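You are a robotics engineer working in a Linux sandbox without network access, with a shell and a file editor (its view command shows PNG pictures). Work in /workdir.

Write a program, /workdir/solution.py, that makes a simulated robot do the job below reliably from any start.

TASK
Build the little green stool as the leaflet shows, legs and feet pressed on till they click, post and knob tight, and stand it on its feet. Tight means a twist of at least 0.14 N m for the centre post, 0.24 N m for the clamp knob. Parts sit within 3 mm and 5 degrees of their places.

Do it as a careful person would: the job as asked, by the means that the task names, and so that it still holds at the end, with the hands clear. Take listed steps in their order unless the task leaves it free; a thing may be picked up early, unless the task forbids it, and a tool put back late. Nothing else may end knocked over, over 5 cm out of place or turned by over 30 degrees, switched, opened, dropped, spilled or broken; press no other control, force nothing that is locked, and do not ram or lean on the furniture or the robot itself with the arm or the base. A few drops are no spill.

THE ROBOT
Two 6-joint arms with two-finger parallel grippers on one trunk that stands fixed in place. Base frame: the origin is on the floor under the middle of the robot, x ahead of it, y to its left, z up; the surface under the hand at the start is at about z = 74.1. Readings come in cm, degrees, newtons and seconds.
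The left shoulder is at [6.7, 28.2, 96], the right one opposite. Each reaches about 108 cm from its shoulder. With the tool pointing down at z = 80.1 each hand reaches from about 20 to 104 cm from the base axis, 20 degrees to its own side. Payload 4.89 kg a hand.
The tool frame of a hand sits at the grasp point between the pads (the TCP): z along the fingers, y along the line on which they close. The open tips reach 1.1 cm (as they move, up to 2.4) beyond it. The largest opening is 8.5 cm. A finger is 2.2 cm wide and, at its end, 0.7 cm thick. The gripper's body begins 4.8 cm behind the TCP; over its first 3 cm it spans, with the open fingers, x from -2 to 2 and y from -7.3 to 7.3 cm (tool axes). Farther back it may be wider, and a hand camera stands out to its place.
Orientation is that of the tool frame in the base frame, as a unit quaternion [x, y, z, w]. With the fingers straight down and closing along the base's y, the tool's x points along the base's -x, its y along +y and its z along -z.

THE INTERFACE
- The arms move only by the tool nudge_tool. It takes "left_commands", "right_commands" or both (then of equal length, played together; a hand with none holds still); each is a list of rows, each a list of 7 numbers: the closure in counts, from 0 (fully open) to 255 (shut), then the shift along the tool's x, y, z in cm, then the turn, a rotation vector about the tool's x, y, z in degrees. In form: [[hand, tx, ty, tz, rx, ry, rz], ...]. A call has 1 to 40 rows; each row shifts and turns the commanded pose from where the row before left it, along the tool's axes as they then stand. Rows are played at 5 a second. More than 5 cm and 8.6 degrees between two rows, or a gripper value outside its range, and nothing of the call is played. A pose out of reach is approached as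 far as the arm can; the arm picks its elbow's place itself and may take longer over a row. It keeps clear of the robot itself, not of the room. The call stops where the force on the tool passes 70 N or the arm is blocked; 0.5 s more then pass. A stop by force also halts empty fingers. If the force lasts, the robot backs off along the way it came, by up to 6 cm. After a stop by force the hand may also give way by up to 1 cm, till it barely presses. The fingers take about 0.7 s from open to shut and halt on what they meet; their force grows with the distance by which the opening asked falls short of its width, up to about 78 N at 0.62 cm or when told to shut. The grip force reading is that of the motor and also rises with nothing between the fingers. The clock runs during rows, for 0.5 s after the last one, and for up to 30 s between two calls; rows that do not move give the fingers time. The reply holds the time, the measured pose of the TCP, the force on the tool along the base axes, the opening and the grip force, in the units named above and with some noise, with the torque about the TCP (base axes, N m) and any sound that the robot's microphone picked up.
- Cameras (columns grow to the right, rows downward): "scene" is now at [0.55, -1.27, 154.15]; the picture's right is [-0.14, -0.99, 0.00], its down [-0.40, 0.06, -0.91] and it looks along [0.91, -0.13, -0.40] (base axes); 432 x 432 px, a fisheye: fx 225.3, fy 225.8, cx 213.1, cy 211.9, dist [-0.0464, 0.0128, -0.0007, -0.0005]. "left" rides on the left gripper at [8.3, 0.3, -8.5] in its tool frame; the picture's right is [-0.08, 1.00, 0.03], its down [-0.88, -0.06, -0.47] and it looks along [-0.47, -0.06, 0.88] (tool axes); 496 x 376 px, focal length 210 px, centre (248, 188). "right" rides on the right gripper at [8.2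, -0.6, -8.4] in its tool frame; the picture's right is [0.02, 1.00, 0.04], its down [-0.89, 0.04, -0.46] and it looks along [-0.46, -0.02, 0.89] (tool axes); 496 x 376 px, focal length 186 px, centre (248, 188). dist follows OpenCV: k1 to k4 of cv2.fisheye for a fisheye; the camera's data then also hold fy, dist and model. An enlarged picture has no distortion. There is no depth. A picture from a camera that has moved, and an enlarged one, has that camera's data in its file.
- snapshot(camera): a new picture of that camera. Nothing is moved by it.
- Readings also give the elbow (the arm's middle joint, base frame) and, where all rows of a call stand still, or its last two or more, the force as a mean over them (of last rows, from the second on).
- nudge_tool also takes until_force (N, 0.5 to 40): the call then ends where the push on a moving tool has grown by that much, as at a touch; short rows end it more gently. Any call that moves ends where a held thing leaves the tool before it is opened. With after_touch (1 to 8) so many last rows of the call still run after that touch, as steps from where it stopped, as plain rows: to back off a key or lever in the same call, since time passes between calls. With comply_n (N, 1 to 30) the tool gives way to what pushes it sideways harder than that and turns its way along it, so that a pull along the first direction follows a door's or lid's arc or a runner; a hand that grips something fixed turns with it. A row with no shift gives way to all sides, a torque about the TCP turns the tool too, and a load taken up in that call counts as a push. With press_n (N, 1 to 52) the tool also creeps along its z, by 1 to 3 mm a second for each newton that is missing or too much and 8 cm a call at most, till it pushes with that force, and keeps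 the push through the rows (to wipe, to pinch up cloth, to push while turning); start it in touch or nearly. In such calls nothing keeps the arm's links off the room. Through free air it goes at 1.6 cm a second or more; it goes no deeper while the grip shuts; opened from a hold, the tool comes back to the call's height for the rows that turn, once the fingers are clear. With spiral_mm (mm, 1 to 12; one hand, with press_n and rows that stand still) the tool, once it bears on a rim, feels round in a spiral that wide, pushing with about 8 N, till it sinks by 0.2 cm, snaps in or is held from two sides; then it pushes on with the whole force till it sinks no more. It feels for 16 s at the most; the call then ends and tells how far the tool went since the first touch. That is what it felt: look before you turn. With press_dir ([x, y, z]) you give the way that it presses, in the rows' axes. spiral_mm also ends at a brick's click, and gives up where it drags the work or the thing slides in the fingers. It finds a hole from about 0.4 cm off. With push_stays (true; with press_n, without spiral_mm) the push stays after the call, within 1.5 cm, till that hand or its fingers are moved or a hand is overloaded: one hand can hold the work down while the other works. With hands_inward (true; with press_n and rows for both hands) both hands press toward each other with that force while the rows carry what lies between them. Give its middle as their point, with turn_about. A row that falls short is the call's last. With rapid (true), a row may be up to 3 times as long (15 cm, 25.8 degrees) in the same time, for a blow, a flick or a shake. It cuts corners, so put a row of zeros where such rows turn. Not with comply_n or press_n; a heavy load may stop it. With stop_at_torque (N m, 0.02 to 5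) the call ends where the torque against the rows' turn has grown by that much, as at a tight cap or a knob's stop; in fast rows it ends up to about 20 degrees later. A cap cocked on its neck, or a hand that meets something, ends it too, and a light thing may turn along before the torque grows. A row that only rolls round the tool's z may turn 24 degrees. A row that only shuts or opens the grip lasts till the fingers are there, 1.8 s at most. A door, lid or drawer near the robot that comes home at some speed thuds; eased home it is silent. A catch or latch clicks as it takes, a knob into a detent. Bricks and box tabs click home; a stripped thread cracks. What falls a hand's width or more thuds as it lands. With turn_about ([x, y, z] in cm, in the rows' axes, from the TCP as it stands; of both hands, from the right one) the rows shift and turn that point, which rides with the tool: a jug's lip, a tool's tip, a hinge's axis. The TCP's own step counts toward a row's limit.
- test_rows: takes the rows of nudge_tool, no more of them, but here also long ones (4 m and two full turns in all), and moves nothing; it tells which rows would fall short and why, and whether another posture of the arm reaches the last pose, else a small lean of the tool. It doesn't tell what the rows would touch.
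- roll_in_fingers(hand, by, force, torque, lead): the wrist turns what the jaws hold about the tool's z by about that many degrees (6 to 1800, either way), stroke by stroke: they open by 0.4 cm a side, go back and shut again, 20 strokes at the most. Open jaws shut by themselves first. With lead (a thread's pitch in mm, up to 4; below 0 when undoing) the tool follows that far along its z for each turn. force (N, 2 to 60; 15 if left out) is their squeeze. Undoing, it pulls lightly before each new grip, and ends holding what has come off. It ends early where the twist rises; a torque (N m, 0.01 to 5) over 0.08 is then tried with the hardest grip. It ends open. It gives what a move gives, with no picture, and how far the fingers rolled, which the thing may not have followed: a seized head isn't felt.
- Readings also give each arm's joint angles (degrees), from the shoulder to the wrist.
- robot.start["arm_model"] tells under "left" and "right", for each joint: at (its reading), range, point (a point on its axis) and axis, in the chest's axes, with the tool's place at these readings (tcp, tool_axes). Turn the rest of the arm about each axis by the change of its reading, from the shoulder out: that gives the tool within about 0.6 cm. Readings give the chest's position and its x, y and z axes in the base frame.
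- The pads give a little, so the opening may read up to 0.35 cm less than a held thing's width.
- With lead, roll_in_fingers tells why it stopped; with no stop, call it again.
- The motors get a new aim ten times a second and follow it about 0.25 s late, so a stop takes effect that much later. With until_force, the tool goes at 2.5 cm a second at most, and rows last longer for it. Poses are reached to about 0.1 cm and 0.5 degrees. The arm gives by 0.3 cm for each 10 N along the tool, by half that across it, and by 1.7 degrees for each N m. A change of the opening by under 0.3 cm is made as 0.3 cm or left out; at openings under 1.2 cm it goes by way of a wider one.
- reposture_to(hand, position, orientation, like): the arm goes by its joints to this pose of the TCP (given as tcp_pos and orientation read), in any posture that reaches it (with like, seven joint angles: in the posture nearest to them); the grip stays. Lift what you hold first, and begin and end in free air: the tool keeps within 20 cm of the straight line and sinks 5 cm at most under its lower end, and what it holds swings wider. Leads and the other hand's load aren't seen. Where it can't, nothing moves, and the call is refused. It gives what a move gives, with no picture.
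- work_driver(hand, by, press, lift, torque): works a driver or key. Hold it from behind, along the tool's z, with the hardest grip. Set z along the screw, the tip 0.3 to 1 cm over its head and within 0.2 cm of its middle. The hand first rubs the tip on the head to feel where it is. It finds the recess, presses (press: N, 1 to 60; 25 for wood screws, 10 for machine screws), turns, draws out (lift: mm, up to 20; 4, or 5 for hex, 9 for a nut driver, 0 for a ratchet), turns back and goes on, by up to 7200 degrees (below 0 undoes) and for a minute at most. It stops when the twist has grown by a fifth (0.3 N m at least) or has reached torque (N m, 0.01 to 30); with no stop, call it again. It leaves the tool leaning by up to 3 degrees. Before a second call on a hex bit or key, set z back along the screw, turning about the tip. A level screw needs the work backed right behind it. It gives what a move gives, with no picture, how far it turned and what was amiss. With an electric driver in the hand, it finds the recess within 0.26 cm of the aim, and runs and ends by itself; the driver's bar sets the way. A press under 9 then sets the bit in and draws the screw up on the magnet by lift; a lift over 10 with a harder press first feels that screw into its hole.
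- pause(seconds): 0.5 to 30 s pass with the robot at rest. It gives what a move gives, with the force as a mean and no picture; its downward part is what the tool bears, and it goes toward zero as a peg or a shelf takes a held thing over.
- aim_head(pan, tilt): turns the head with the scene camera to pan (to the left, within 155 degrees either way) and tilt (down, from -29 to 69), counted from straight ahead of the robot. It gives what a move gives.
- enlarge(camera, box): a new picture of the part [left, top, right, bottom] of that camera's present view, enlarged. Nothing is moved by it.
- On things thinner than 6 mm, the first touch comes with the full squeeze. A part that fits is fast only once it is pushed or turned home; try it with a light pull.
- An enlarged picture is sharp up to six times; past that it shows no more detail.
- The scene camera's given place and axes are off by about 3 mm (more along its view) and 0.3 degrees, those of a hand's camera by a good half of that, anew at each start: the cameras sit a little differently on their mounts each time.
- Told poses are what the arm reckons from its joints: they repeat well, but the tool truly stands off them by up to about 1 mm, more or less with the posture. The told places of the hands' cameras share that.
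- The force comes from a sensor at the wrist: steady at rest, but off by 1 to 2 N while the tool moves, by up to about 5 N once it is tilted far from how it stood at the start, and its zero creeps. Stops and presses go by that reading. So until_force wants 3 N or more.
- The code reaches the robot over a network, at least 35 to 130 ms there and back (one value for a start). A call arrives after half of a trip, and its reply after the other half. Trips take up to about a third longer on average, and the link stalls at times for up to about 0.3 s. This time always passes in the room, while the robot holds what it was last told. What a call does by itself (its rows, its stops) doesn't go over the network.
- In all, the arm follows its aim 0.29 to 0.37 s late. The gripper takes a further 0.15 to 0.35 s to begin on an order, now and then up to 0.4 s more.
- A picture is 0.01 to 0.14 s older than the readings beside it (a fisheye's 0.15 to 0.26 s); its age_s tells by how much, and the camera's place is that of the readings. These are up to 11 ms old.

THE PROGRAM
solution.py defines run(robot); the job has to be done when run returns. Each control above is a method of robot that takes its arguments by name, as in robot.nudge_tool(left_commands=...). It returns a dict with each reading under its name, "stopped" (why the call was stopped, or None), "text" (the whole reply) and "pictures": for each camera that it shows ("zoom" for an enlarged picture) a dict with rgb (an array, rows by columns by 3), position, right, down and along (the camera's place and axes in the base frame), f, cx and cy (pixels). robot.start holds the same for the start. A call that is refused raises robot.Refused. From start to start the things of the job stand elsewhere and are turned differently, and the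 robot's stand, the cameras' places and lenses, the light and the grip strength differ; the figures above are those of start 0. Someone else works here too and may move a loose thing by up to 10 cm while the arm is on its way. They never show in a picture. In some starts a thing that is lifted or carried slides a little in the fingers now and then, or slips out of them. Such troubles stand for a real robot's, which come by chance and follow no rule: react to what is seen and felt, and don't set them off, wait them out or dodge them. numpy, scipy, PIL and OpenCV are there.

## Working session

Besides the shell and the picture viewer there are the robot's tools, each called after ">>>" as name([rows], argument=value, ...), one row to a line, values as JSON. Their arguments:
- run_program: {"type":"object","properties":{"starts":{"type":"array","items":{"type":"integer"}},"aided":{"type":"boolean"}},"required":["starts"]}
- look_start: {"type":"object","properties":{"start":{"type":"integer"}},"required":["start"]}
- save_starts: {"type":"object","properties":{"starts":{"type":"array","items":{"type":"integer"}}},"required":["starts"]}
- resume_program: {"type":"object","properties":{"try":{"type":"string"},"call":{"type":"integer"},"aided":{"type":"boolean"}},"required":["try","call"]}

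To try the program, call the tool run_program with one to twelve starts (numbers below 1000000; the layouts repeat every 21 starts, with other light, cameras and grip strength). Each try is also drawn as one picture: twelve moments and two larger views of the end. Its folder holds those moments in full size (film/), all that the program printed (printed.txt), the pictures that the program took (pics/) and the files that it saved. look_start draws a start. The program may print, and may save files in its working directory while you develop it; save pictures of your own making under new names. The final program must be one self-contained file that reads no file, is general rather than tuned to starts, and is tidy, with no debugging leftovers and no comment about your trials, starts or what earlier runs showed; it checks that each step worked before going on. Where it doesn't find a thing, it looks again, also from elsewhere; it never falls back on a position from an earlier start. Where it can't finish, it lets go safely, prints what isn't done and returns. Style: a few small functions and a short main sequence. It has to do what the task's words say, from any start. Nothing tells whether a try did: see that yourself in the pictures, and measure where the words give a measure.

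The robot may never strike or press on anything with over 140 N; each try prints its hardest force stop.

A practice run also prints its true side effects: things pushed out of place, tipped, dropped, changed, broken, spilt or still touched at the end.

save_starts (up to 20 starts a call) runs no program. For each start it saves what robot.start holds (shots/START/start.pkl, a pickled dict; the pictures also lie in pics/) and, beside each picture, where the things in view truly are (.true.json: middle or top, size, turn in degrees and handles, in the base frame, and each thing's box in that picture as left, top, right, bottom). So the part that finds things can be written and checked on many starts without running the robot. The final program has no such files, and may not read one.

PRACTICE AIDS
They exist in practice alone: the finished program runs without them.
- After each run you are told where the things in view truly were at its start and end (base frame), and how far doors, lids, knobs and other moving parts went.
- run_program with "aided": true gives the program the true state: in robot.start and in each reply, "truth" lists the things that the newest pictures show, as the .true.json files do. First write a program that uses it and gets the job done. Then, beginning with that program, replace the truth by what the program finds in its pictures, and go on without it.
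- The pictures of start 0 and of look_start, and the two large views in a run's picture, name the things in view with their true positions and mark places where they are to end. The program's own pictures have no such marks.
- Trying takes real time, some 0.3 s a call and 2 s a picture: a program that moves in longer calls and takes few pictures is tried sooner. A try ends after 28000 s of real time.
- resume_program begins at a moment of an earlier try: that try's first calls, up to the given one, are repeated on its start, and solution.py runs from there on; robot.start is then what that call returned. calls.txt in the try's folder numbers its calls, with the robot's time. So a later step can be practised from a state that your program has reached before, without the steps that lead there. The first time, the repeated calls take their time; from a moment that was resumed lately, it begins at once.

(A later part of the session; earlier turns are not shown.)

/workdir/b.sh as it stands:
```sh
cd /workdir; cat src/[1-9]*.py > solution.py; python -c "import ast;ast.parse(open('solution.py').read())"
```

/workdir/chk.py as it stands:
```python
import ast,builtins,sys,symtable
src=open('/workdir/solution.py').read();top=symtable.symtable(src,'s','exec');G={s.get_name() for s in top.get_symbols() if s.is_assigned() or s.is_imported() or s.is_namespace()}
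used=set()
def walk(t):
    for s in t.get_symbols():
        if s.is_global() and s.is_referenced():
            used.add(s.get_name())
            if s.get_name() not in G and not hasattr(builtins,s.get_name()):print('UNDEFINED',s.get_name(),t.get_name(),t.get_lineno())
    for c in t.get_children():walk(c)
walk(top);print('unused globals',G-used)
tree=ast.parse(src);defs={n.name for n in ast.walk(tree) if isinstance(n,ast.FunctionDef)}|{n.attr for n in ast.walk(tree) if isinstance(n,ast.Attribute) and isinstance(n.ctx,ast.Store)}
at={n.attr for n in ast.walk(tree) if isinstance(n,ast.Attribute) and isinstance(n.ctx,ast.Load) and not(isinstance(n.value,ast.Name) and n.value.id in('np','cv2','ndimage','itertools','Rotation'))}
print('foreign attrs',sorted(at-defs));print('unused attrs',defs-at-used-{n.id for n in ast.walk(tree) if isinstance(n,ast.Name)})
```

```bash
cd /workdir && sh b.sh && python chk.py; wc -l src/*.py; ls runs | tail -20
```

```text
unused globals {'run'}
foreign attrs ['Refused', 'SPOTS', 'STEP', 'T', 'add', 'any', 'append', 'argmax', 'as_matrix', 'as_rotvec', 'astype', 'b64decode', 'choice', 'contextmanager', 'copy', 'count', 'default_rng', 'dump', 'equations', 'extend', 'fromkeys', 'get', 'inv', 'items', 'join', 'max', 'mean', 'min', 'norm', 'normal', 'pop', 'reshape', 'round', 'setdefault', 'shape', 'solve', 'split', 'splitlines', 'start', 'startswith', 'sum', 'suppress', 'time', 'tolist', 'uniform', 'update', 'upper', 'values']
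unused attrs {'run'}
   73 src/10_geometry.py
  195 src/20_arms.py
   92 src/30_shapes.py
  224 src/40_vision.py
  234 src/50_survey.py
   52 src/55_stray.py
  278 src/60_planning.py
  184 src/70_bench.py
  364 src/80_steps.py
  102 src/90_debug.py
 1798 total
022_start40
022_start45
023_start40
024_start40
025_start40
026_start13
027_start14
028_start13
029_start19
029_start20
029_start45
029_start47
029_start48
029_start49
029_start50
029_start51
029_start52
029_start53
029_start54
029_start55
```

```bash
cd /workdir && cat src/10_geometry.py src/20_arms.py src/30_shapes.py
```

```text
"""Builds the little green stool: post, legs, brace, knob, feet; then stands it up.

Lengths are in cm, angles in degrees, poses are 4 x 4 matrices in the base frame.
Every part's own z points up as it sits on the upside-down seat, from its lower end.
"""
import contextlib
import copy
import itertools

import cv2
import numpy as np
from scipy import ndimage
from scipy.spatial import ConvexHull
from scipy.spatial.transform import Rotation

X, Y, Z = np.eye(3)
DOWN = np.diag([-1.0, 1.0, -1.0])


class Failed(Exception):
    """A step did not work."""


# ---------------------------------------------------------------- geometry

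def unit(v):
    return np.asarray(v, float) / (np.linalg.norm(v, axis=-1, keepdims=True) + 1e-12)


def turn(axis, degrees):
    return Rotation.from_rotvec(unit(axis) * np.radians(degrees)).as_matrix()


def pose(place=(0, 0, 0), axes=np.eye(3)):
    T = np.eye(4)
    T[:3, :3], T[:3, 3] = axes, place
    return T


def frame(z, x):
    """Axes with this z, and with x as near to the given one as can be."""
    z = unit(z)
    y = unit(np.cross(z, x))
    return np.stack([np.cross(y, z), y, z], axis=1)


def moved(T, shift):
    return pose(shift) @ T


def backed(T, distance):
    """The tool's pose, drawn back along its fingers."""
    return T @ pose(-distance * Z)


def placed(T, points):
    return np.asarray(points) @ T[:3, :3].T + T[:3, 3]


def angle(a, b):
    return np.degrees(np.arccos(np.clip(unit(a) @ unit(b), -1, 1)))


def apart(A, B):
    return np.linalg.norm(A[:3, 3] - B[:3, 3])


def heading(v):
    return np.degrees(np.arctan2(v[1], v[0]))


inverse = np.linalg.inv


# ---------------------------------------------------------------- the arms

OPEN = 8.5
STIFFNESS = 19.0
ARM_REACH = 80.5
ROLL_LIMIT = 168.0


class Arm:
    """One arm. The right one is reckoned as the mirror image of the left."""

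    def __init__(self, rig, name, side):
        self.rig, self.name, self.side = rig, name, side
        self.mirror = np.diag([1.0, side, 1.0, 1.0])
        self.base = np.array([6.0, 42.0 * side, 96.0])
        self.rest = pose([48, 33 * side, 120], DOWN)
        self.width, self.held, self.zero = OPEN, None, np.zeros(2)

    @property
    def other(self):
        return self.rig.right if self is self.rig.left else self.rig.left

    def reading(self, what):
        return np.array(self.rig.state[f'{self.name}_{what}'])

    @property
    def pose(self):
        return pose(self.reading('tcp_pos'), Rotation.from_quat(self.reading('orientation')).as_matrix())

    def posture(self, T):
        """The swivel and wrist angles for a pose, and the places of the three wrist joints."""
        T = self.mirror @ moved(T, -self.base) @ self.mirror
        last = T[:3, 3] - 24.2 * T[:3, 2]
        swivel = heading(last) + np.degrees(np.arcsin(13.4 / max(np.hypot(*last[:2]), 13.5)))
        plane = turn(Z, swivel)
        R = plane.T @ T[:3, :3] @ DOWN
        pitch = np.arctan2(R[0, 2], R[2, 2])
        wrist = np.degrees([pitch, -np.arcsin(np.clip(R[1, 2], -1, 1)), np.arctan2(R[1, 0], R[1, 1])])
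        middle = last - plane @ [10 * np.cos(pitch), 0, -10 * np.sin(pitch)]
        joints = np.array([middle + 13.4 * plane[:, 1], middle, last])
        return np.array([swivel, *wrist]), joints * [1, self.side, 1] + self.base

    def reaches(self, T, spare=0.0):
        (_, pitch, lean, roll), joints = self.posture(T)
        stretch = np.linalg.norm(joints[0] - self.base)
        return (25 < stretch < ARM_REACH - spare and abs(roll) < ROLL_LIMIT - 2 * spare
                and abs(lean) < 70 and abs(pitch) < 80)

    def balls(self, T, width):
        """Balls that fill the hand, the wrist and the end of the forearm."""
        joints = self.posture(T)[1]
        forearm = joints[0] + np.outer((8, 16, 24), unit(self.base - joints[0]))
        centres = np.vstack([joints, joints[:2].mean(0), forearm])
        return np.vstack([hand_balls(T, width), np.insert(centres, 3, 7, axis=1)])

    def oriented(self, angles):
        swivel, pitch, lean, roll = angles
        R = turn(Z, swivel) @ turn(Y, pitch) @ turn(X, lean) @ turn(Z, roll) @ DOWN
        return self.mirror[:3, :3] @ R @ self.mirror[:3, :3]

    def rolls(self, T, roll):
        """Poses from this one on, in which only the wrist rolls, up to this angle."""
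        *others, first = self.posture(T)[0]
        return [pose(T[:3, 3], self.oriented([*others, a]))
                for a in np.linspace(first, roll, int(abs(roll - first) / 22) + 2)]

    def unwound(self, T):
        """The pose, or the same with the fingers swapped, whichever needs less roll of the wrist."""
        return min((T, T @ pose(axes=turn(Z, 180))), key=lambda T: abs(self.posture(T)[0][3]))

    def drawn_in(self, T):
        """The pose, moved toward the shoulder until the arm is long enough."""
        for _ in range(30):
            out = self.posture(T)[1][0] - self.base
            if np.linalg.norm(out) < ARM_REACH:
                break
            T = moved(T, -0.5 * unit(out * [1, 1, 0]))
        return T

    def way(self, goal, height=0.0):
        """Poses that lead to the goal by way of this height, without winding up the wrist."""
        start, end = (self.drawn_in(moved(T, max(height - T[2, 3], 0) * Z)) for T in (self.pose, goal))
        first, last = self.posture(start)[0], self.posture(end)[0]
        shift = end[:3, 3] - start[:3, 3]
        count = int(max(np.linalg.norm(shift) / 4.4, angle(start[:3, 2], end[:3, 2]) / 5.5)) + 1
        roll = last[3] - first[3] + last[0] - first[0]
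        early = np.array([0, 0, 0, roll - np.clip(roll, -5 * count, 5 * count)])
        return self.rolls(start, first[3] + early[3]) + [
            self.drawn_in(pose(start[:3, 3] + f * shift, self.oriented((1 - f) * (first + early) + f * last)))
            for f in np.linspace(0, 1, count + 1)[1:]] + [goal]

    def row(self, shift=(0, 0, 0), spin=(0, 0, 0)):
        return [float(v) for v in (np.clip(255 * (1 - self.width / OPEN), 0, 255), *shift, *spin)]

    def rows(self, poses, step=4.6, start=None):
        rows, A = [], self.pose if start is None else start
        for B in poses:
            shift = B[:3, 3] - A[:3, 3]
            spin = Rotation.from_matrix(A[:3, :3].T @ B[:3, :3]).as_rotvec(degrees=True)
            length, size = np.linalg.norm(shift), np.linalg.norm(spin)
            if length < 1e-4 and np.abs(spin[:2]).max() < 1e-3 and size < 23:
                rows += [self.row(spin=spin * Z)] * int(size > 0.01)
            else:
                count = int(max(length / step, size / 8.2)) + 1
                rows += [self.row(shift / count @ A[:3, :3] @ turn(spin, size * i / count), spin / count)
                         for i in range(count)]
            A = B
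        return rows or [self.row()]

    def play(self, rows, **options):
        return self.rig.play({self: rows}, **options)

    def check(self, goal):
        if apart(self.pose, goal) > 1.2 or np.abs(self.pose - goal)[:3, :3].max() > 0.08:
            raise Failed(f'the {self.name} hand did not get to its place')

    def move(self, *poses, step=2.0):
        self.play(self.rows(poses, step) + [self.row()])
        self.check(poses[-1])

    def travel_rows(self, goal, height=0.0):
        way = self.way(goal, height)
        return self.rows(way[:-1]) + self.rows([goal], 2.0, way[-2]) + [self.row()]

    def feel(self, goal, force=5.0, step=0.3):
        """Goes toward the goal, and tells whether a touch stopped it."""
        return self.play(self.rows([goal], step), until_force=force)

    def grip(self, width=0.0):
        self.width = width
        self.play([self.row()])
        return self.reading('opening')

    @property
    def strain(self):
        """The upward force on the tool, and the twist about the vertical."""
        return np.array([self.reading('contact_force')[2], self.reading('moment')[2]]) - self.zero

    def tare(self):
        self.play([self.row()] * 2)
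        self.zero = self.zero + self.strain

    def press(self, force, rows=None, **options):
        """Presses downward, through these rows or standing still."""
        return self.play(rows or [self.row()] * 8, press_n=force, press_dir=(-self.pose[2, :3]).tolist(), **options)

    def rise(self, height):
        self.play([self.row(height * self.pose[2, :3])] + [self.row()] * 3)

    def ease(self):
        self.rise(max(self.strain[0] - 1, 0) / STIFFNESS)

    @property
    def empty(self):
        return self.reading('opening') < 1 or self.reading('gripper_force') < 3

    def release(self):
        self.held = None
        self.grip(min(self.reading('opening') + 1.8, OPEN))


class Rig:
    """The robot, with its newest readings and a count of the clicks that it heard."""

    def __init__(self, robot):
        self.robot, self.state, self.clicks = robot, dict(robot.start), 0
        self.left, self.right = self.arms = Arm(self, 'left', 1), Arm(self, 'right', -1)

    def call(self, name, **arguments):
        try:
            reply = getattr(self.robot, name)(**arguments)
        except self.robot.Refused as refusal:
            raise Failed(f'{name} was refused: {refusal}') from refusal
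        self.state.update(reply)
        self.clicks += sum(line.startswith('heard') and ('snap' in line or 'click' in line)
                           for line in reply['text'].splitlines())
        for arm in self.arms:
            if arm.held and arm.empty:
                kind, arm.held = arm.held.kind, None
                raise Failed(f'the {kind} slipped out of the {arm.name} hand')
        return reply

    def play(self, rows, **options):
        """Plays rows for one arm or both, and tells whether something stopped them."""
        count = max(map(len, rows.values()))
        rows = {f'{arm.name}_commands': own + [arm.row()] * (count - len(own)) for arm, own in rows.items()}
        return any(self.call('nudge_tool', **{key: own[i:i + 40] for key, own in rows.items()}, **options)['stopped']
                   for i in range(0, count, 40))

    def travel(self, goals, height=0.0):
        self.play({arm: arm.travel_rows(goal, height) for arm, goal in goals.items()})
        for arm, goal in goals.items():
            arm.check(goal)


# ---------------------------------------------------------------- shapes

def lathe(*profile, at=((0, 0),)):
    """The corners of a convex body: a profile of (radius, height), turned about upright axes."""
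    a = np.radians(np.arange(0, 360, 15))
    return np.array([(x + r * c, y + r * s, z) for x, y in at for r, z in profile
                     for c, s in zip(np.cos(a), np.sin(a))])


def box(xs, ys, zs):
    return np.array(list(itertools.product(xs, ys, zs)), float)


BALL = lathe((0.4, -0.95), (0.95, -0.4), (0.95, 0.4), (0.4, 0.95))
CORNERS = np.array([(1, 1), (-1, 1), (-1, -1), (1, -1)])
SOCKETS = CORNERS * (8.5, 6.0)
# Weights for log red, green and blue; with them a part stands out from wood and card by about 1.
GREEN, ORANGE, WHITE, BLACK, DARK = np.array(
    [(-2, 2, 0), (2.2, -2, -0.2), (-1.6, 0.1, 1.9), (-0.8, -0.7, 0.8), (-0.5, -0.5, -0.3)], 'f4')
TINT = dict(seat=GREEN, post=WHITE, leg=GREEN, brace=WHITE, knob=ORANGE, foot=BLACK, leaflet=WHITE, block=DARK)
SHAPE = dict(
    seat=[lathe((2.38, 1.0), (2.4, 2.2), at=CORNERS * (9.12, 6.62))]
    + [lathe((2.0, 1), (2.0, 3.55), at=[s]) for s in SOCKETS],
    post=[lathe((1.26, 0), (1.26, 6.6))],
    leg=[lathe((1.22, 0.05), (1.5, 0.3), (1.5, 8.1)), lathe((1.15, 8.1), (1.15, 13.92), (0.87, 14.25))],
    brace=[lathe((2.04, 0.6), (2.04, 0.95), at=[s]) for s in SOCKETS] + [lathe((1.7, 0.6), (1.7, 0.95))]
    + [lathe((0.9, 0.6), (0.9, 0.95), at=[s, -s]) for s in SOCKETS[:2]],
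    knob=[lathe((1.67, -0.1), (1.67, 1.38), (1.36, 1.7))],
    foot=[lathe((1.68, 0), (1.68, 1.8), (1.34, 2.18))],
    leaflet=[np.array([(0, -21, 0), (0, 21, 0), (15, 21, 25.9), (15, -21, 25.9)])],
    table=[np.array([(0, -62.5, 0), (0, 62.5, 0), (82, 62.5, 0), (82, -62.5, 0)])],
    tray=[np.insert(CORNERS * (13.8, 12.9), 2, 0.6, axis=1)],
    block=[lathe((1.55, 3.1), at=[c]) for c in CORNERS * (4.1, 4.8)])
SEAT_TOP = lathe((1.9, 0), (2.4, 0.6), (2.4, 1.2), at=CORNERS * (9.12, 6.62))
# What a hand has to keep clear of, where that is more than the outline that is seen.
SOLID = dict(
    SHAPE,
    seat=[lathe((1.9, 0), (2.4, 0.6), at=CORNERS * (9.12, 6.62)), lathe((1.4, 0.6), (1.4, 1.9), (0.4, 3.1))]
    + SHAPE['seat'][1:] + [box(np.multiply(xs, sign), np.multiply(ys, sign), (0.6, 2.2)) for sign in (1, -1)
                           for xs, ys in (((-10, 10), (8.6, 9)), ((11.1, 11.5), (-7.5, 7.5)))],
    brace=[np.vstack([body - 0.6 * Z, body + 0.2 * Z]) for body in SHAPE['brace']],
    post=SHAPE['post'] + [lathe((0.4, 6.6), (0.4, 8.9))],
    leaflet=[np.vstack([SHAPE['leaflet'][0], box((-0.5, 18), (-21, 21), (0,))])],
    table=[box((-25, 90), (-90, 90), (-9, 0))],
    tray=[box((-13.8, 13.8), (-12.9, 12.9), (0, 0.8))] + [box((-3, 12.5), (y - 1, y + 1), (0, 1.4)) for y in (-9, 9)],
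    block=[box((-7.2, 7.2), (-8.1, 8.1), (0, 3.1)), box((-17.7, 9.1), (-10.6, 10.6), (0, 0.75)),
           lathe((0.5, 0), (0.5, 2.1), at=[(-13.2, 4.8)])],
    snag=[0.05 * BALL])
LENGTH = dict(dict.fromkeys(SOLID, 0), seat=3.65, post=6.6, leg=14.4, brace=1.15, knob=1.8, foot=2.2, block=3.1)
# The leaflet's steps: where on the seat the lower ends of the parts belong.
STEPS = dict(post=[(0, 0, 1.9)], leg=[(x, y, 0.45) for x, y in SOCKETS], brace=[(0, 0, 8.6)],
             knob=[(0, 0, 9.8)], foot=[(x, y, 13.4) for x, y in SOCKETS])


class Hulls:
    """Convex bodies, as sets of planes."""

    def __init__(self, bodies):
        self.planes = [np.unique(ConvexHull(body).equations.round(5), axis=0).T for body in bodies]

    def clearance(self, points):
        """About how far each point is from the nearest body; below zero inside one."""
        return np.min([(points @ planes[:3] + planes[3]).max(1) for planes in self.planes], axis=0)


def tip_reach(width):
    return np.interp(width, [0, 3.5, 5.5, 7, OPEN], [2.36, 2.26, 1.96, 1.6, 1.05])


def fingers(width):
    """Convex bodies, in the tool's frame, that cover what a hand's camera sees of its gripper."""
    y, z = width / 2, tip_reach(width)
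    tip = box((-1.2, 1.2), (y - 0.05, y + 0.85), (z + 0.05,))
    root = box((-1.4, 1.4), (y - 0.05, y + 1.7), (z - 3.7,))
    joint = box((-1.9, 1.9), (y + 0.1, y + 3.4), (z - 3.7, z - 5.2))
    knuckle = box((-2.1, 2.1), (0.4, 5 + width / 3.5), (-7.2,))
    one = [np.vstack([tip, root]), np.vstack([joint, knuckle])]
    return one + [body * (1, -1, 1) for body in one] + [box((-2, 3.4), (-4, 4), (-7.5, -5.6))]


def hand_balls(T, width):
    """Balls that fill the gripper and its camera, the large ones with room to spare: rows of x, y, z, radius."""
    y, z = width / 2, tip_reach(width)
    finger = [(x, y + 0.35, z - back, 0.35) for x in (-0.75, 0, 0.75) for back in (0.35, 1.1, 1.9)]
    finger += [(x, y + out, z - back, radius) for x in (-0.7, 0.7)
               for out, back, radius in ((0.6, 2.9, 0.7), (1.1, 4.4, 1.2), (2.2, 5.3, 1.2), (2.0, 7.4, 1.7))]
    finger += [(0, 1.5, -7, 2.2), (0, 4.8, -9, 2.4)]
    body = [(0, 0, -11.5, 4.5), (0, 0, -16, 5), (0, 0, -20, 5), (8.6, 0, -9.3, 3), (5, 0, -12, 3), (-4, 0, -11, 3.2)]
    balls = np.vstack([finger, np.multiply(finger, (1, -1, 1, 1)), body])
    return np.c_[placed(T, balls[:, :3]), balls[:, 3]]
```

```bash
cd /workdir && cat src/40_vision.py src/50_survey.py
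```

```text
# ---------------------------------------------------------------- seeing

def nudged(T, change, about=(0, 0, 0)):
    """The pose, shifted and turned by six numbers in its own axes."""
    R = Rotation.from_rotvec(change[3:6], degrees=True).as_matrix()
    return T @ pose(change[:3] + about - R @ about, R)


def camera_pose(picture):
    return pose(picture['position'], np.stack([picture[k] for k in ('right', 'down', 'along')], axis=1))


class Camera:
    """A camera, and how far it truly sits from its told place."""

    def __init__(self, rig, name, arm=None):
        self.rig, self.name, self.arm, self.error = rig, name, arm, np.zeros(6)
        self.doubt = np.array([0.3, 0.3, 0.5, 0.3, 0.3, 0.3]) * (0.55 if arm else 1)
        self.lens = rig.call('snapshot', camera=name)['pictures'][name]
        self.mount = inverse(self.carrier()) @ camera_pose(self.lens)

    def carrier(self):
        return self.arm.pose if self.arm else np.eye(4)

    def look(self, hidden=(), point=None, radius=None):
        """A new view, with the arms and these parts hidden: all that the camera sees, or enlarged round a point."""
        if point is None:
            picture = self.rig.call('snapshot', camera=self.name)['pictures'][self.name]
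        else:
            picture = self.rig.call('enlarge', camera=self.name, box=self.window(point, radius))['pictures']['zoom']
        view, bodies = View(picture, self), [body for part in hidden for body in part.bodies()]
        for arm in self.rig.arms:
            hand = [placed(arm.pose, body) for body in fingers(arm.reading('opening'))]
            if arm is self.arm:
                view.hide(hand)
            else:
                bodies += hand + [ball[:3] + ball[3] * BALL for ball in arm.balls(arm.pose, OPEN) if ball[3] > 2]
        view.hide([body for body in bodies if placed(inverse(view.told), body)[:, 2].min() > 2])
        return view

    def window(self, point, radius):
        lens, size = self.lens, np.array(self.lens['rgb'].shape[1::-1])
        ray = placed(inverse(self.carrier() @ self.mount), point)
        depth = max(ray[2], 1)
        if lens.get('model') == 'fisheye':
            depth = np.linalg.norm(ray) * np.sinc(angle(ray, Z) / 180)
        half = size / 2 * np.clip(2 * radius * lens['f'] / depth / size.min(), 0.2, 1)
        middle = np.clip(lens['f'] * ray[:2] / depth + (lens['cx'], lens['cy']), half, size - half)
        return [int(round(v)) for v in (*(middle - half), *(middle + half))]


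class View:
    """A picture, with a mask of what in it is not hidden. If it is lenient, mere shading counts as an edge."""

    lenient = False

    def __init__(self, picture, camera):
        self.camera, self.told = camera, camera_pose(picture)
        self.focal, self.centre = picture['f'], np.array([picture['cx'], picture['cy']]) - 0.5
        self.rgb = cv2.GaussianBlur(np.asarray(picture['rgb'], 'f4'), (0, 0), 0.8)
        self.clear = np.ones(self.rgb.shape[:2], 'f4')

    def project(self, points, error=None):
        T = nudged(self.told, self.camera.error if error is None else error)
        rays = (points - T[:3, 3]) @ T[:3, :3]
        return self.centre + self.focal * rays[..., :2] / np.maximum(rays[..., 2:], 0.5)

    def sample(self, image, pixels):
        return cv2.remap(image, pixels.astype('f4'), None, cv2.INTER_LINEAR)

    def cover(self, bodies):
        mask = np.zeros(self.clear.shape, 'f4')
        for body in bodies:
            cv2.fillConvexPoly(mask, cv2.convexHull(np.int32(8 * self.project(body))), 1, shift=3)
        return mask

    def hide(self, bodies):
        self.clear = self.clear * (1 - cv2.dilate(self.cover(bodies), np.ones((5, 5))))

    def outline(self, bodies, clear):
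        """Points on the bodies' common outline that the view shows, and its normals there."""
        points, normals = [], []
        for body in bodies:
            pixels = self.project(body)
            ring = cv2.convexHull(pixels.astype('f4'), returnPoints=False)[:, 0]
            ring = np.append(ring, ring[0])
            sides = np.diff(pixels[ring], axis=0)
            along = np.append(0, np.cumsum(np.linalg.norm(sides, axis=1)))
            at = np.linspace(0, along[-1], int(np.clip(along[-1] / 4, 12, 240)), endpoint=False)
            points.append(np.stack([np.interp(at, along, c) for c in body[ring].T], axis=1))
            normals.append(unit(sides[np.searchsorted(along, at, 'right') - 1])[:, ::-1] * (1, -1))
        points, normals = np.vstack(points), np.vstack(normals)
        near = self.project(points)[:, None] + normals[:, None] * np.array([[3], [-3]])
        shown = (self.sample(self.cover(bodies), near)[:, 0] < 0.1) & (self.sample(clear, near).min(1) > 0.9)
        return points[shown], normals[shown]

    def edges(self, part, reach):
        """Seeks the outline within reach: its points and normals, the edges found, and their weights."""
        clear = self.clear * (1 - self.cover(part.trim()))
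        points, normals = self.outline(part.bodies(), clear)
        if not len(points):
            return points, normals, normals, np.zeros(0)
        pixels, each = self.project(points), np.arange(len(points))
        span = int(np.clip(reach * self.focal / np.linalg.norm(points.mean(0) - self.told[:3, 3]), 3, 60))
        steps = np.arange(-span - 3, span + 4)
        line = pixels[:, None] + normals[:, None] * steps[:, None]
        rgb, clear = self.sample(self.rgb, line), self.sample(clear, line) > 0.99
        colour = np.log(rgb + 8)
        jump = (colour[:, :-6] + colour[:, 1:-5] - colour[:, 5:-1] - colour[:, 6:]) / 2
        tint = unit(jump) if self.lenient else np.broadcast_to(TINT[part.kind], jump.shape)
        drop = (jump * tint).sum(2) * clear[:, :-6] * clear[:, 6:]
        lengths = np.linalg.norm(rgb[:, 2:] - rgb[:, :-2], axis=2)[:, 2:-2]
        best = (lengths ** 0.3 * np.clip(drop, 0, 1.5) * np.exp(-0.5 * (steps[3:-3] / span) ** 2)).argmax(1)
        near = rgb[each[:, None], best[:, None] + np.arange(7)]
        level = (near * tint[each, best, None] / (near[:, -1:] + 8)).sum(2)
        falls = np.maximum(-np.diff(level, axis=1), 1e-6) ** 2
        offset = steps[best + 3] + falls @ np.arange(-2.5, 3) / falls.sum(1)
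        return points, normals, pixels + normals * offset[:, None], np.clip(4 * drop[each, best] - 0.8, 0, 1)


class Part:
    """A thing and where it is. The seat also lists the kinds and places of what is fitted to it."""

    def __init__(self, kind, T, scale, fitted=()):
        self.kind, self.pose, self.scale, self.fitted, self.quality = kind, T, scale, fitted, 0.0

    @property
    def axis(self):
        return self.pose[:3, 2]

    @property
    def upright(self):
        return abs(self.axis[2]) > 0.75

    @property
    def middle(self):
        return self.point(Z * LENGTH[self.kind] / 2)

    @property
    def centre(self):
        """The middle of the thing together with what is fitted to it."""
        return self.point(Z * max([LENGTH[self.kind]] + [at[2] + LENGTH[kind] for kind, at in self.fitted]) / 2)

    @property
    def due(self):
        """The kind that is to be fitted next."""
        return next(filter(self.vacant, STEPS), None)

    def point(self, local):
        return placed(self.pose, self.scale * np.asarray(local))

    def place(self, at):
        return pose(self.point(at), self.pose[:3, :3])

    def vacant(self, kind):
        return [at for at in STEPS[kind] if (kind, at) not in self.fitted]

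    def fittings(self):
        return [Part(kind, self.place(at), self.scale) for kind, at in self.fitted]

    def bodies(self):
        """The bodies that show in its colour."""
        legs = [part for part in self.fittings() if part.kind == 'leg']
        top = [self.point(SEAT_TOP)] if legs and self.axis[2] < 0.5 else []
        return [part.point(body) for part in [self] + legs for body in SHAPE[part.kind]] + top

    def trim(self):
        """The bodies of other colours that are fitted to it."""
        return [body for part in self.fittings() if part.kind != 'leg' for body in part.solids()]

    def solids(self):
        return [part.point(body) for part in [self] + self.fittings() for body in SOLID[part.kind]]

    def at(self, T):
        return Part(self.kind, T, self.scale, self.fitted)

    def carried(self, T):
        return self.at(T @ self.pose)

    def reversed(self):
        return self.at(self.pose @ pose(Z * LENGTH[self.kind] * self.scale, turn(X, 180)))

    def changed(self, change):
        about = Z * LENGTH[self.kind] / 2 * self.scale
        return Part(self.kind, nudged(self.pose, change, about), self.scale + change[6], self.fitted)


def fit(part, views, doubt, reach=1.0, calibrate=False):
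    """The part, moved till its outline lies on the views' edges.

    doubt tells how far off its shifts and turns may be, in its own axes. With calibrate,
    the part's size and the cameras' errors are found too.
    """
    cameras = list({view.camera: None for view in views}) if calibrate else []
    doubt = np.concatenate([doubt, [0.03 * calibrate]] + [camera.doubt for camera in cameras])
    state = np.concatenate([np.zeros(7)] + [camera.error / camera.doubt for camera in cameras])
    free = np.eye(len(state))[doubt > 0]

    def misses(state):
        change = state * doubt
        guess, errors = part.changed(change), dict(zip(cameras, change[7:].reshape(-1, 6)))
        return np.concatenate([
            ((view.project(guess.point(local), errors.get(view.camera)) - found) * normals).sum(1) / blur
            for view, local, normals, found, blur in matches])

    for span in np.geomspace(reach, 0.2, 6):
        guess, matches, weights = part.changed(state * doubt), [], []
        for view in views:
            points, normals, found, weight = view.edges(guess, span)
            blur = 0.6 + 0.04 * view.focal / np.linalg.norm(guess.middle - view.told[:3, 3])
            matches.append((view, placed(inverse(guess.pose), points) / guess.scale, normals, found, blur))
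            weights.extend(weight)
        for _ in range(2):
            miss = misses(state)
            trust = 0.3 * np.array(weights) / (1 + (miss * 0.15 / span) ** 2) ** 2
            J = np.stack([misses(state + 1e-3 * step) - miss for step in free]) / 1e-3
            state = state - np.linalg.solve(J * trust @ J.T + np.eye(len(J)), J * trust @ miss + free @ state) @ free
        for camera, error in zip(cameras, (state * doubt)[7:].reshape(-1, 6)):
            camera.error = error
    result = part.changed(state * doubt)
    result.quality = np.sum(weights * np.exp(-(misses(state) / 1.5) ** 2)) / max(len(weights), 30)
    return result


# ---------------------------------------------------------------- finding things

CELL = 1 / 3
GRID = np.stack(np.meshgrid(np.arange(48, 124, CELL), np.arange(-84, 72, CELL)), axis=-1)
LYING = turn(Y, 90)
# The ways in which each kind may rest: its axes, the height of its middle over the table,
# the heights at which its colour shows, and the turns about the vertical to be tried.
RESTING = dict(
    seat=[(np.eye(3), 1.83, [1.8], range(0, 180, 6))],
    block=[(np.eye(3), 1.55, [3.1], range(-40, 41, 5))],
    brace=[(np.eye(3), h, [h + 0.3], range(0, 180, 4)) for h in (1.0, 2.2)],
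    leg=[(LYING, 1.9, [1.9], range(0, 180, 9))] + [(np.eye(3), h, [h - 3, h, h + 3, h + 5.5], [0]) for h in (7.6, 10.3)],
    post=[(LYING, 1.7, [1.7], range(0, 180, 15)), (np.eye(3), 3.8, [2, 4, 6], [0])],
    knob=[(np.eye(3), 1.4, [1.7], [0]), (LYING, 2.1, [2.1], range(0, 180, 30))],
    foot=[(np.eye(3), 1.6, [1.9], [0]), (LYING, 2.1, [2.1], range(0, 180, 30))])
TURNED_OVER = [(turn(X, 95.5), 9.0, [4, 9, 14], range(0, 360, 7)), (turn(Y, 95.5), 11.5, [4, 11, 18], range(0, 360, 7)),
               (turn(X, 180), 13.7, [14.5], range(0, 180, 6))]
ON_TABLE = (1.5, 1.5, 0.02, 0, 0, 5)


def ramp(value, low, high):
    return np.clip((value - low) / (high - low), 0, 1)


def likeness(colour, tint):
    """From 0 to 1, how well log colours, taken against the table's, match a part's."""
    red, green, blue = np.moveaxis(colour, -1, 0)
    if tint is WHITE:
        return np.minimum(ramp(blue - red, 0.1, 0.28), ramp(green, -0.25, 0.1))
    if tint is BLACK:
        return np.minimum(ramp(blue - red, 0.15, 0.33), ramp(-green, 0.1, 0.45))
    return ramp(colour @ tint, *((0.1, 0.6) if tint is DARK else (0.4, 0.7)))


def footprint(bodies, corner=GRID[0, 0], shape=GRID.shape[:2]):
    mask = np.zeros(shape, 'f4')
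    for body in bodies:
        cv2.fillConvexPoly(mask, cv2.convexHull(np.int32((body[:, :2] - corner) / CELL * 8)), 1, shift=3)
    return mask


def template(part):
    """Counts a colour for the part inside its footprint, and against it in a band round that."""
    half = int(np.abs(np.vstack(part.bodies())[:, :2]).max() / CELL) + 6
    inside = footprint(part.bodies(), -half * CELL, (2 * half + 1,) * 2)
    band = np.abs(ndimage.distance_transform_edt(1 - inside) - 3) < 1.6
    return (inside / inside.sum() - 0.7 * band / band.sum()).astype('f4')


def seat_doubt(seat):
    """How far off the seat may be as it rests on the table, in its own axes."""
    up = np.abs(np.round(seat.pose[2, :3]))
    return np.append(1.5 - 1.48 * up, 8 * up + 0.5 * (1 - up[2]))


def settled(seat, table):
    """The seat or stool, brought to rest on the table on the face that is nearest to being down."""
    up = np.round(seat.pose[2, :3] / np.abs(seat.pose[2, :3]).max() * 0.51)
    up = seat.pose[:3, :3] @ (up - 0.096 * Z * (up[2] == 0))
    level = seat.carried(pose(seat.centre, turn(np.cross(up, Z), angle(up, Z))) @ pose(-seat.centre))
    return level.carried(pose((table - np.vstack(level.solids())[:, 2].min()) * Z))


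def stud_shows(post, views):
    """How strongly the views show a grey, ridged stud at the post's upper end."""
    line, total = post.point(np.outer(np.linspace(7.0, 8.7, 20), Z)), 0.0
    for view in views:
        aside = 0.7 * unit(np.cross(post.axis, post.middle - view.told[:3, 3]))
        pixels = view.project(np.array([line - aside, line, line + aside]))
        colour = np.log(view.sample(view.rgb, pixels) + 8)
        sign = colour @ (-1, 0, 1) + 2 * np.abs(np.gradient(colour[..., 1], axis=1))
        shown = view.sample(view.clear * (1 - view.cover(post.bodies())), pixels).min(0)
        total += shown @ np.clip((sign[1] - sign[::2]).min(0), 0, 0.4)
    return total


def refined(part, views, reach=1.2):
    """A loose part fitted to the views, whichever way round or up suits them."""
    if part.kind in ('seat', 'leaflet', 'block'):
        return fit(part, views, seat_doubt(part), reach)
    doubt = dict(brace=(5, 5, 5), foot=(15, 15, 0), knob=(15, 15, 0)).get(part.kind, (8, 8, 0))
    ways = [part, part.reversed()] if part.kind == 'leg' else [part]
    if part.kind in ('foot', 'knob') and not part.upright:
        ways += [part.reversed(), part.at(pose(part.middle - (LENGTH[part.kind] / 2 + 0.3) * Z))]
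    if part.kind == 'leg' and part.upright:  # Its lower end may be sunk in a hole.
        views = [copy.copy(view) for view in views]
        for view in views:
            view.hide([part.middle + lathe((2, -7.5), (2, -4.2))])
    best = max((fit(way, views, (1, 1, 1, *doubt), reach) for way in ways),
               key=lambda way: way.quality + 0.1 * way.upright)
    if part.kind == 'post' and stud_shows(best.reversed(), views) > stud_shows(best, views):
        best.pose = best.reversed().pose
    return best


def gap(a, b):
    """The least distance between two parts' axes."""
    a, b = (p.point(np.outer(np.linspace(0.1, 0.9, 12), Z) * LENGTH[p.kind]) for p in (a, b))
    return np.linalg.norm(a[:, None] - b, axis=2).min()


class Survey:
    """Views of the table from several places, and the search in them."""

    def __init__(self, views, table, scale):
        self.views, self.table, self.scale, self.colours = views, table, scale, []
        for view in views:
            colour = np.log(view.rgb + 8)
            level, seen = (image[90:-75, 45:-75] for image in self.level(view, colour, 0))
            self.colours.append(colour - np.median(level[seen] if seen.any() else colour[0], axis=0))

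    def level(self, view, image, height):
        """A view's image as a map of a plane above the table, and where the view sees that plane."""
        pixels = view.project(np.dstack([GRID, np.full(GRID.shape[:2], self.table + height)]))
        return view.sample(image, pixels), view.sample(view.clear, pixels) > 0.99

    def agreed(self, images, heights):
        """A map of the least that the views' images show at these heights."""
        levels = [self.level(view, image, h) for view, image in zip(self.views, images) for h in heights]
        return np.min([np.where(seen, image, 2) for image, seen in levels], axis=0) % 2

    def guesses(self, kind, known=(), more=()):
        """Rough poses at which all views show the kind's colour in its shape, the best first."""
        images, found, scale = [likeness(colour, TINT[kind]) for colour in self.colours], [], self.scale
        tops = {part.kind: footprint(part.bodies() if part.kind == 'table' else part.solids()[:1]) for part in known}
        low = cv2.erode(tops.get('table', np.ones(GRID.shape[:2])), np.ones((45, 5)))
        low = low * (GRID[..., 0] < 113) * (1 - tops.get('leaflet', 0))
        high = cv2.dilate(tops.get('block', 0) + tops.get('seat', 0 * low), np.ones((9, 9)))
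        for (axes, middle, heights, yaws), (rise, allowed) in itertools.product([*RESTING[kind], *more],
                                                                                ((0, low), (2, high))):
            if not allowed.any() or rise and middle > 7:
                continue
            shown = self.agreed(images, np.add(heights, rise))
            parts = [Part(kind, pose(axes=turn(Z, yaw) @ axes) @ pose(-Z * LENGTH[kind] / 2 * scale), scale)
                     for yaw in yaws]
            scores = np.array([cv2.filter2D(shown, -1, template(p), borderType=cv2.BORDER_CONSTANT) for p in parts])
            best = cv2.GaussianBlur(scores.max(0), (0, 0), 0.7)
            for i, j in np.argwhere((best * allowed > 0.22) & (best == ndimage.maximum_filter(best, 7))):
                part = parts[scores[:, i, j].argmax()]
                found.append((best[i, j], part.at(moved(part.pose, [*GRID[i, j], self.table + middle + rise]))))
        return sorted(found, key=lambda guess: -guess[0])

    def sweep(self, kind, near, xs, ys, yaws, rate):
        """A flat, four-sided thing: the pose at which the steps in colour across its edges rate best."""
        corners = SHAPE[kind][0]
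        sides = np.roll(corners, -1, axis=0) - corners
        edge = corners + sides * np.linspace(0.04, 0.96, 20)[:, None, None]
        inward = unit(np.roll(sides, -1, axis=0))
        pairs = np.concatenate([edge + 0.8 * inward, edge - 1.0 * inward]).reshape(-1, 3)
        places, rated = box(near[0] + np.array(xs), near[1] + np.array(ys), [self.table]), []
        for yaw in yaws:
            score = 0
            for view, colour in zip(self.views, self.colours):
                pixels = view.project(places[:, None] + pairs @ turn(Z, yaw).T)
                inner, outer = np.split(view.sample(np.dstack([colour, view.clear]), pixels), 2, axis=1)
                score += rate((inner - outer)[..., :3] * (inner[..., 3:] + outer[..., 3:] > 1.98))
            rated.append((score.max(), yaw, score.argmax()))
        _, yaw, index = max(rated)
        return Part(kind, pose(places[index], turn(Z, yaw)), 1.0)

    def surroundings(self, centre):
        """The leaflet, the table and the two cardboard inserts: the flat tray and the block with holes."""
        def lighter(steps):
            return np.clip(steps @ (-0.6, 0, 1.4), -0.1, 0.3).mean(1)

        def warmer(steps):
            return np.clip(steps @ (1.6, 0, -1.2), -0.2, 0.4).mean(1)

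        def different(steps):
            steps = np.clip(steps @ np.array([(1, -1, 0), (0, 0.25, 0), (0, -0.7, 0.7)]).T, -0.05, 0.05)
            return np.linalg.norm(steps.mean(1), axis=1) + 0.5 * np.linalg.norm(steps, axis=2).mean(1)

        leaflet = self.sweep('leaflet', centre, range(10, 30), range(-15, 16), range(-21, 22, 3), lighter)
        leaflet = refined(leaflet, self.views, 2.0)
        table = self.sweep('table', leaflet.point(-44 * X), range(-7, 8), range(-12, 13), range(-16, 17), warmer)
        self.hide([leaflet])
        block = self.find('block', 1, [table])
        side = -1 if block and block[0].middle[1] < centre[1] else 1
        tray = self.sweep('tray', table.point([20, -32 * side, 0]), range(-10, 12), range(-10, 11), range(-30, 31, 4),
                          different)
        return [leaflet, table, tray] + block

    def hide(self, parts):
        for view in self.views:
            view.hide([body for part in parts for body in part.bodies()])

    @contextlib.contextmanager
    def without(self, parts):
        """Hides these parts for a while."""
        shown = [view.clear for view in self.views]
        self.hide(parts)
        yield
        for view, clear in zip(self.views, shown):
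            view.clear = clear

    def find_seat(self, last):
        """The seat with all that is fitted to it: where it was last, or else anywhere."""
        seat = refined(last, self.views, 1.5)
        if seat.quality < 0.5:
            whole = last.due is None
            ways = [last.at(pose(guess.middle, turn(Z, yaw)) @ moved(guess.pose, -guess.middle))
                    for _, guess in self.guesses('seat', more=TURNED_OVER * whole)[:8] for yaw in (0, 180)]
            ways = [refined(way, self.views, 2.0) for way in ways if whole or way.pose[:3, 0] @ last.pose[:3, 0] > 0]
            seat = max([seat] + ways, key=lambda way: way.quality)
        if seat.quality < 0.3:
            raise Failed('the seat is not to be seen')
        return seat

    def find(self, kind, count, known, places=()):
        """Up to count things of this kind, on the table or at these places. They are hidden from the further search."""
        if not count:
            return []
        guesses = self.guesses(kind, known)[:4 * count + 5] + [(0.22, Part(kind, T, self.scale)) for T in places]
        fitted, found = [(score, refined(part, self.views)) for score, part in guesses], []
        for score, part in sorted(fitted, key=lambda pair: -pair[0] * pair[1].quality):
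            if len(found) < count and all(gap(part, other) > 1.9 for other in found):
                part = refined(part, self.views, 0.6) if found else part
                part.quality *= score
                if part.quality > 0.1:
                    found.append(part)
                    self.hide([part] * (kind != 'block'))
                    part.pose = moved(part.pose, max(self.table - np.vstack(part.solids())[:, 2].min(), 0) * Z)
        return found

    def find_loose(self, seat, fixed, held):
        """The parts that are neither fitted nor held. What else has their colour is hidden from the search."""
        found = []
        self.hide(seat.fittings())
        for kind in ('brace', 'leg', 'post', 'knob', 'foot'):
            with self.without(found + [part for part in fixed + [seat] if TINT.get(part.kind) is TINT[kind]]):
                found += self.find(kind, len(seat.vacant(kind)) - held.count(kind), fixed + [seat],
                                   [seat.place(at) for at in seat.vacant(kind) if kind == seat.due])
        return found
```

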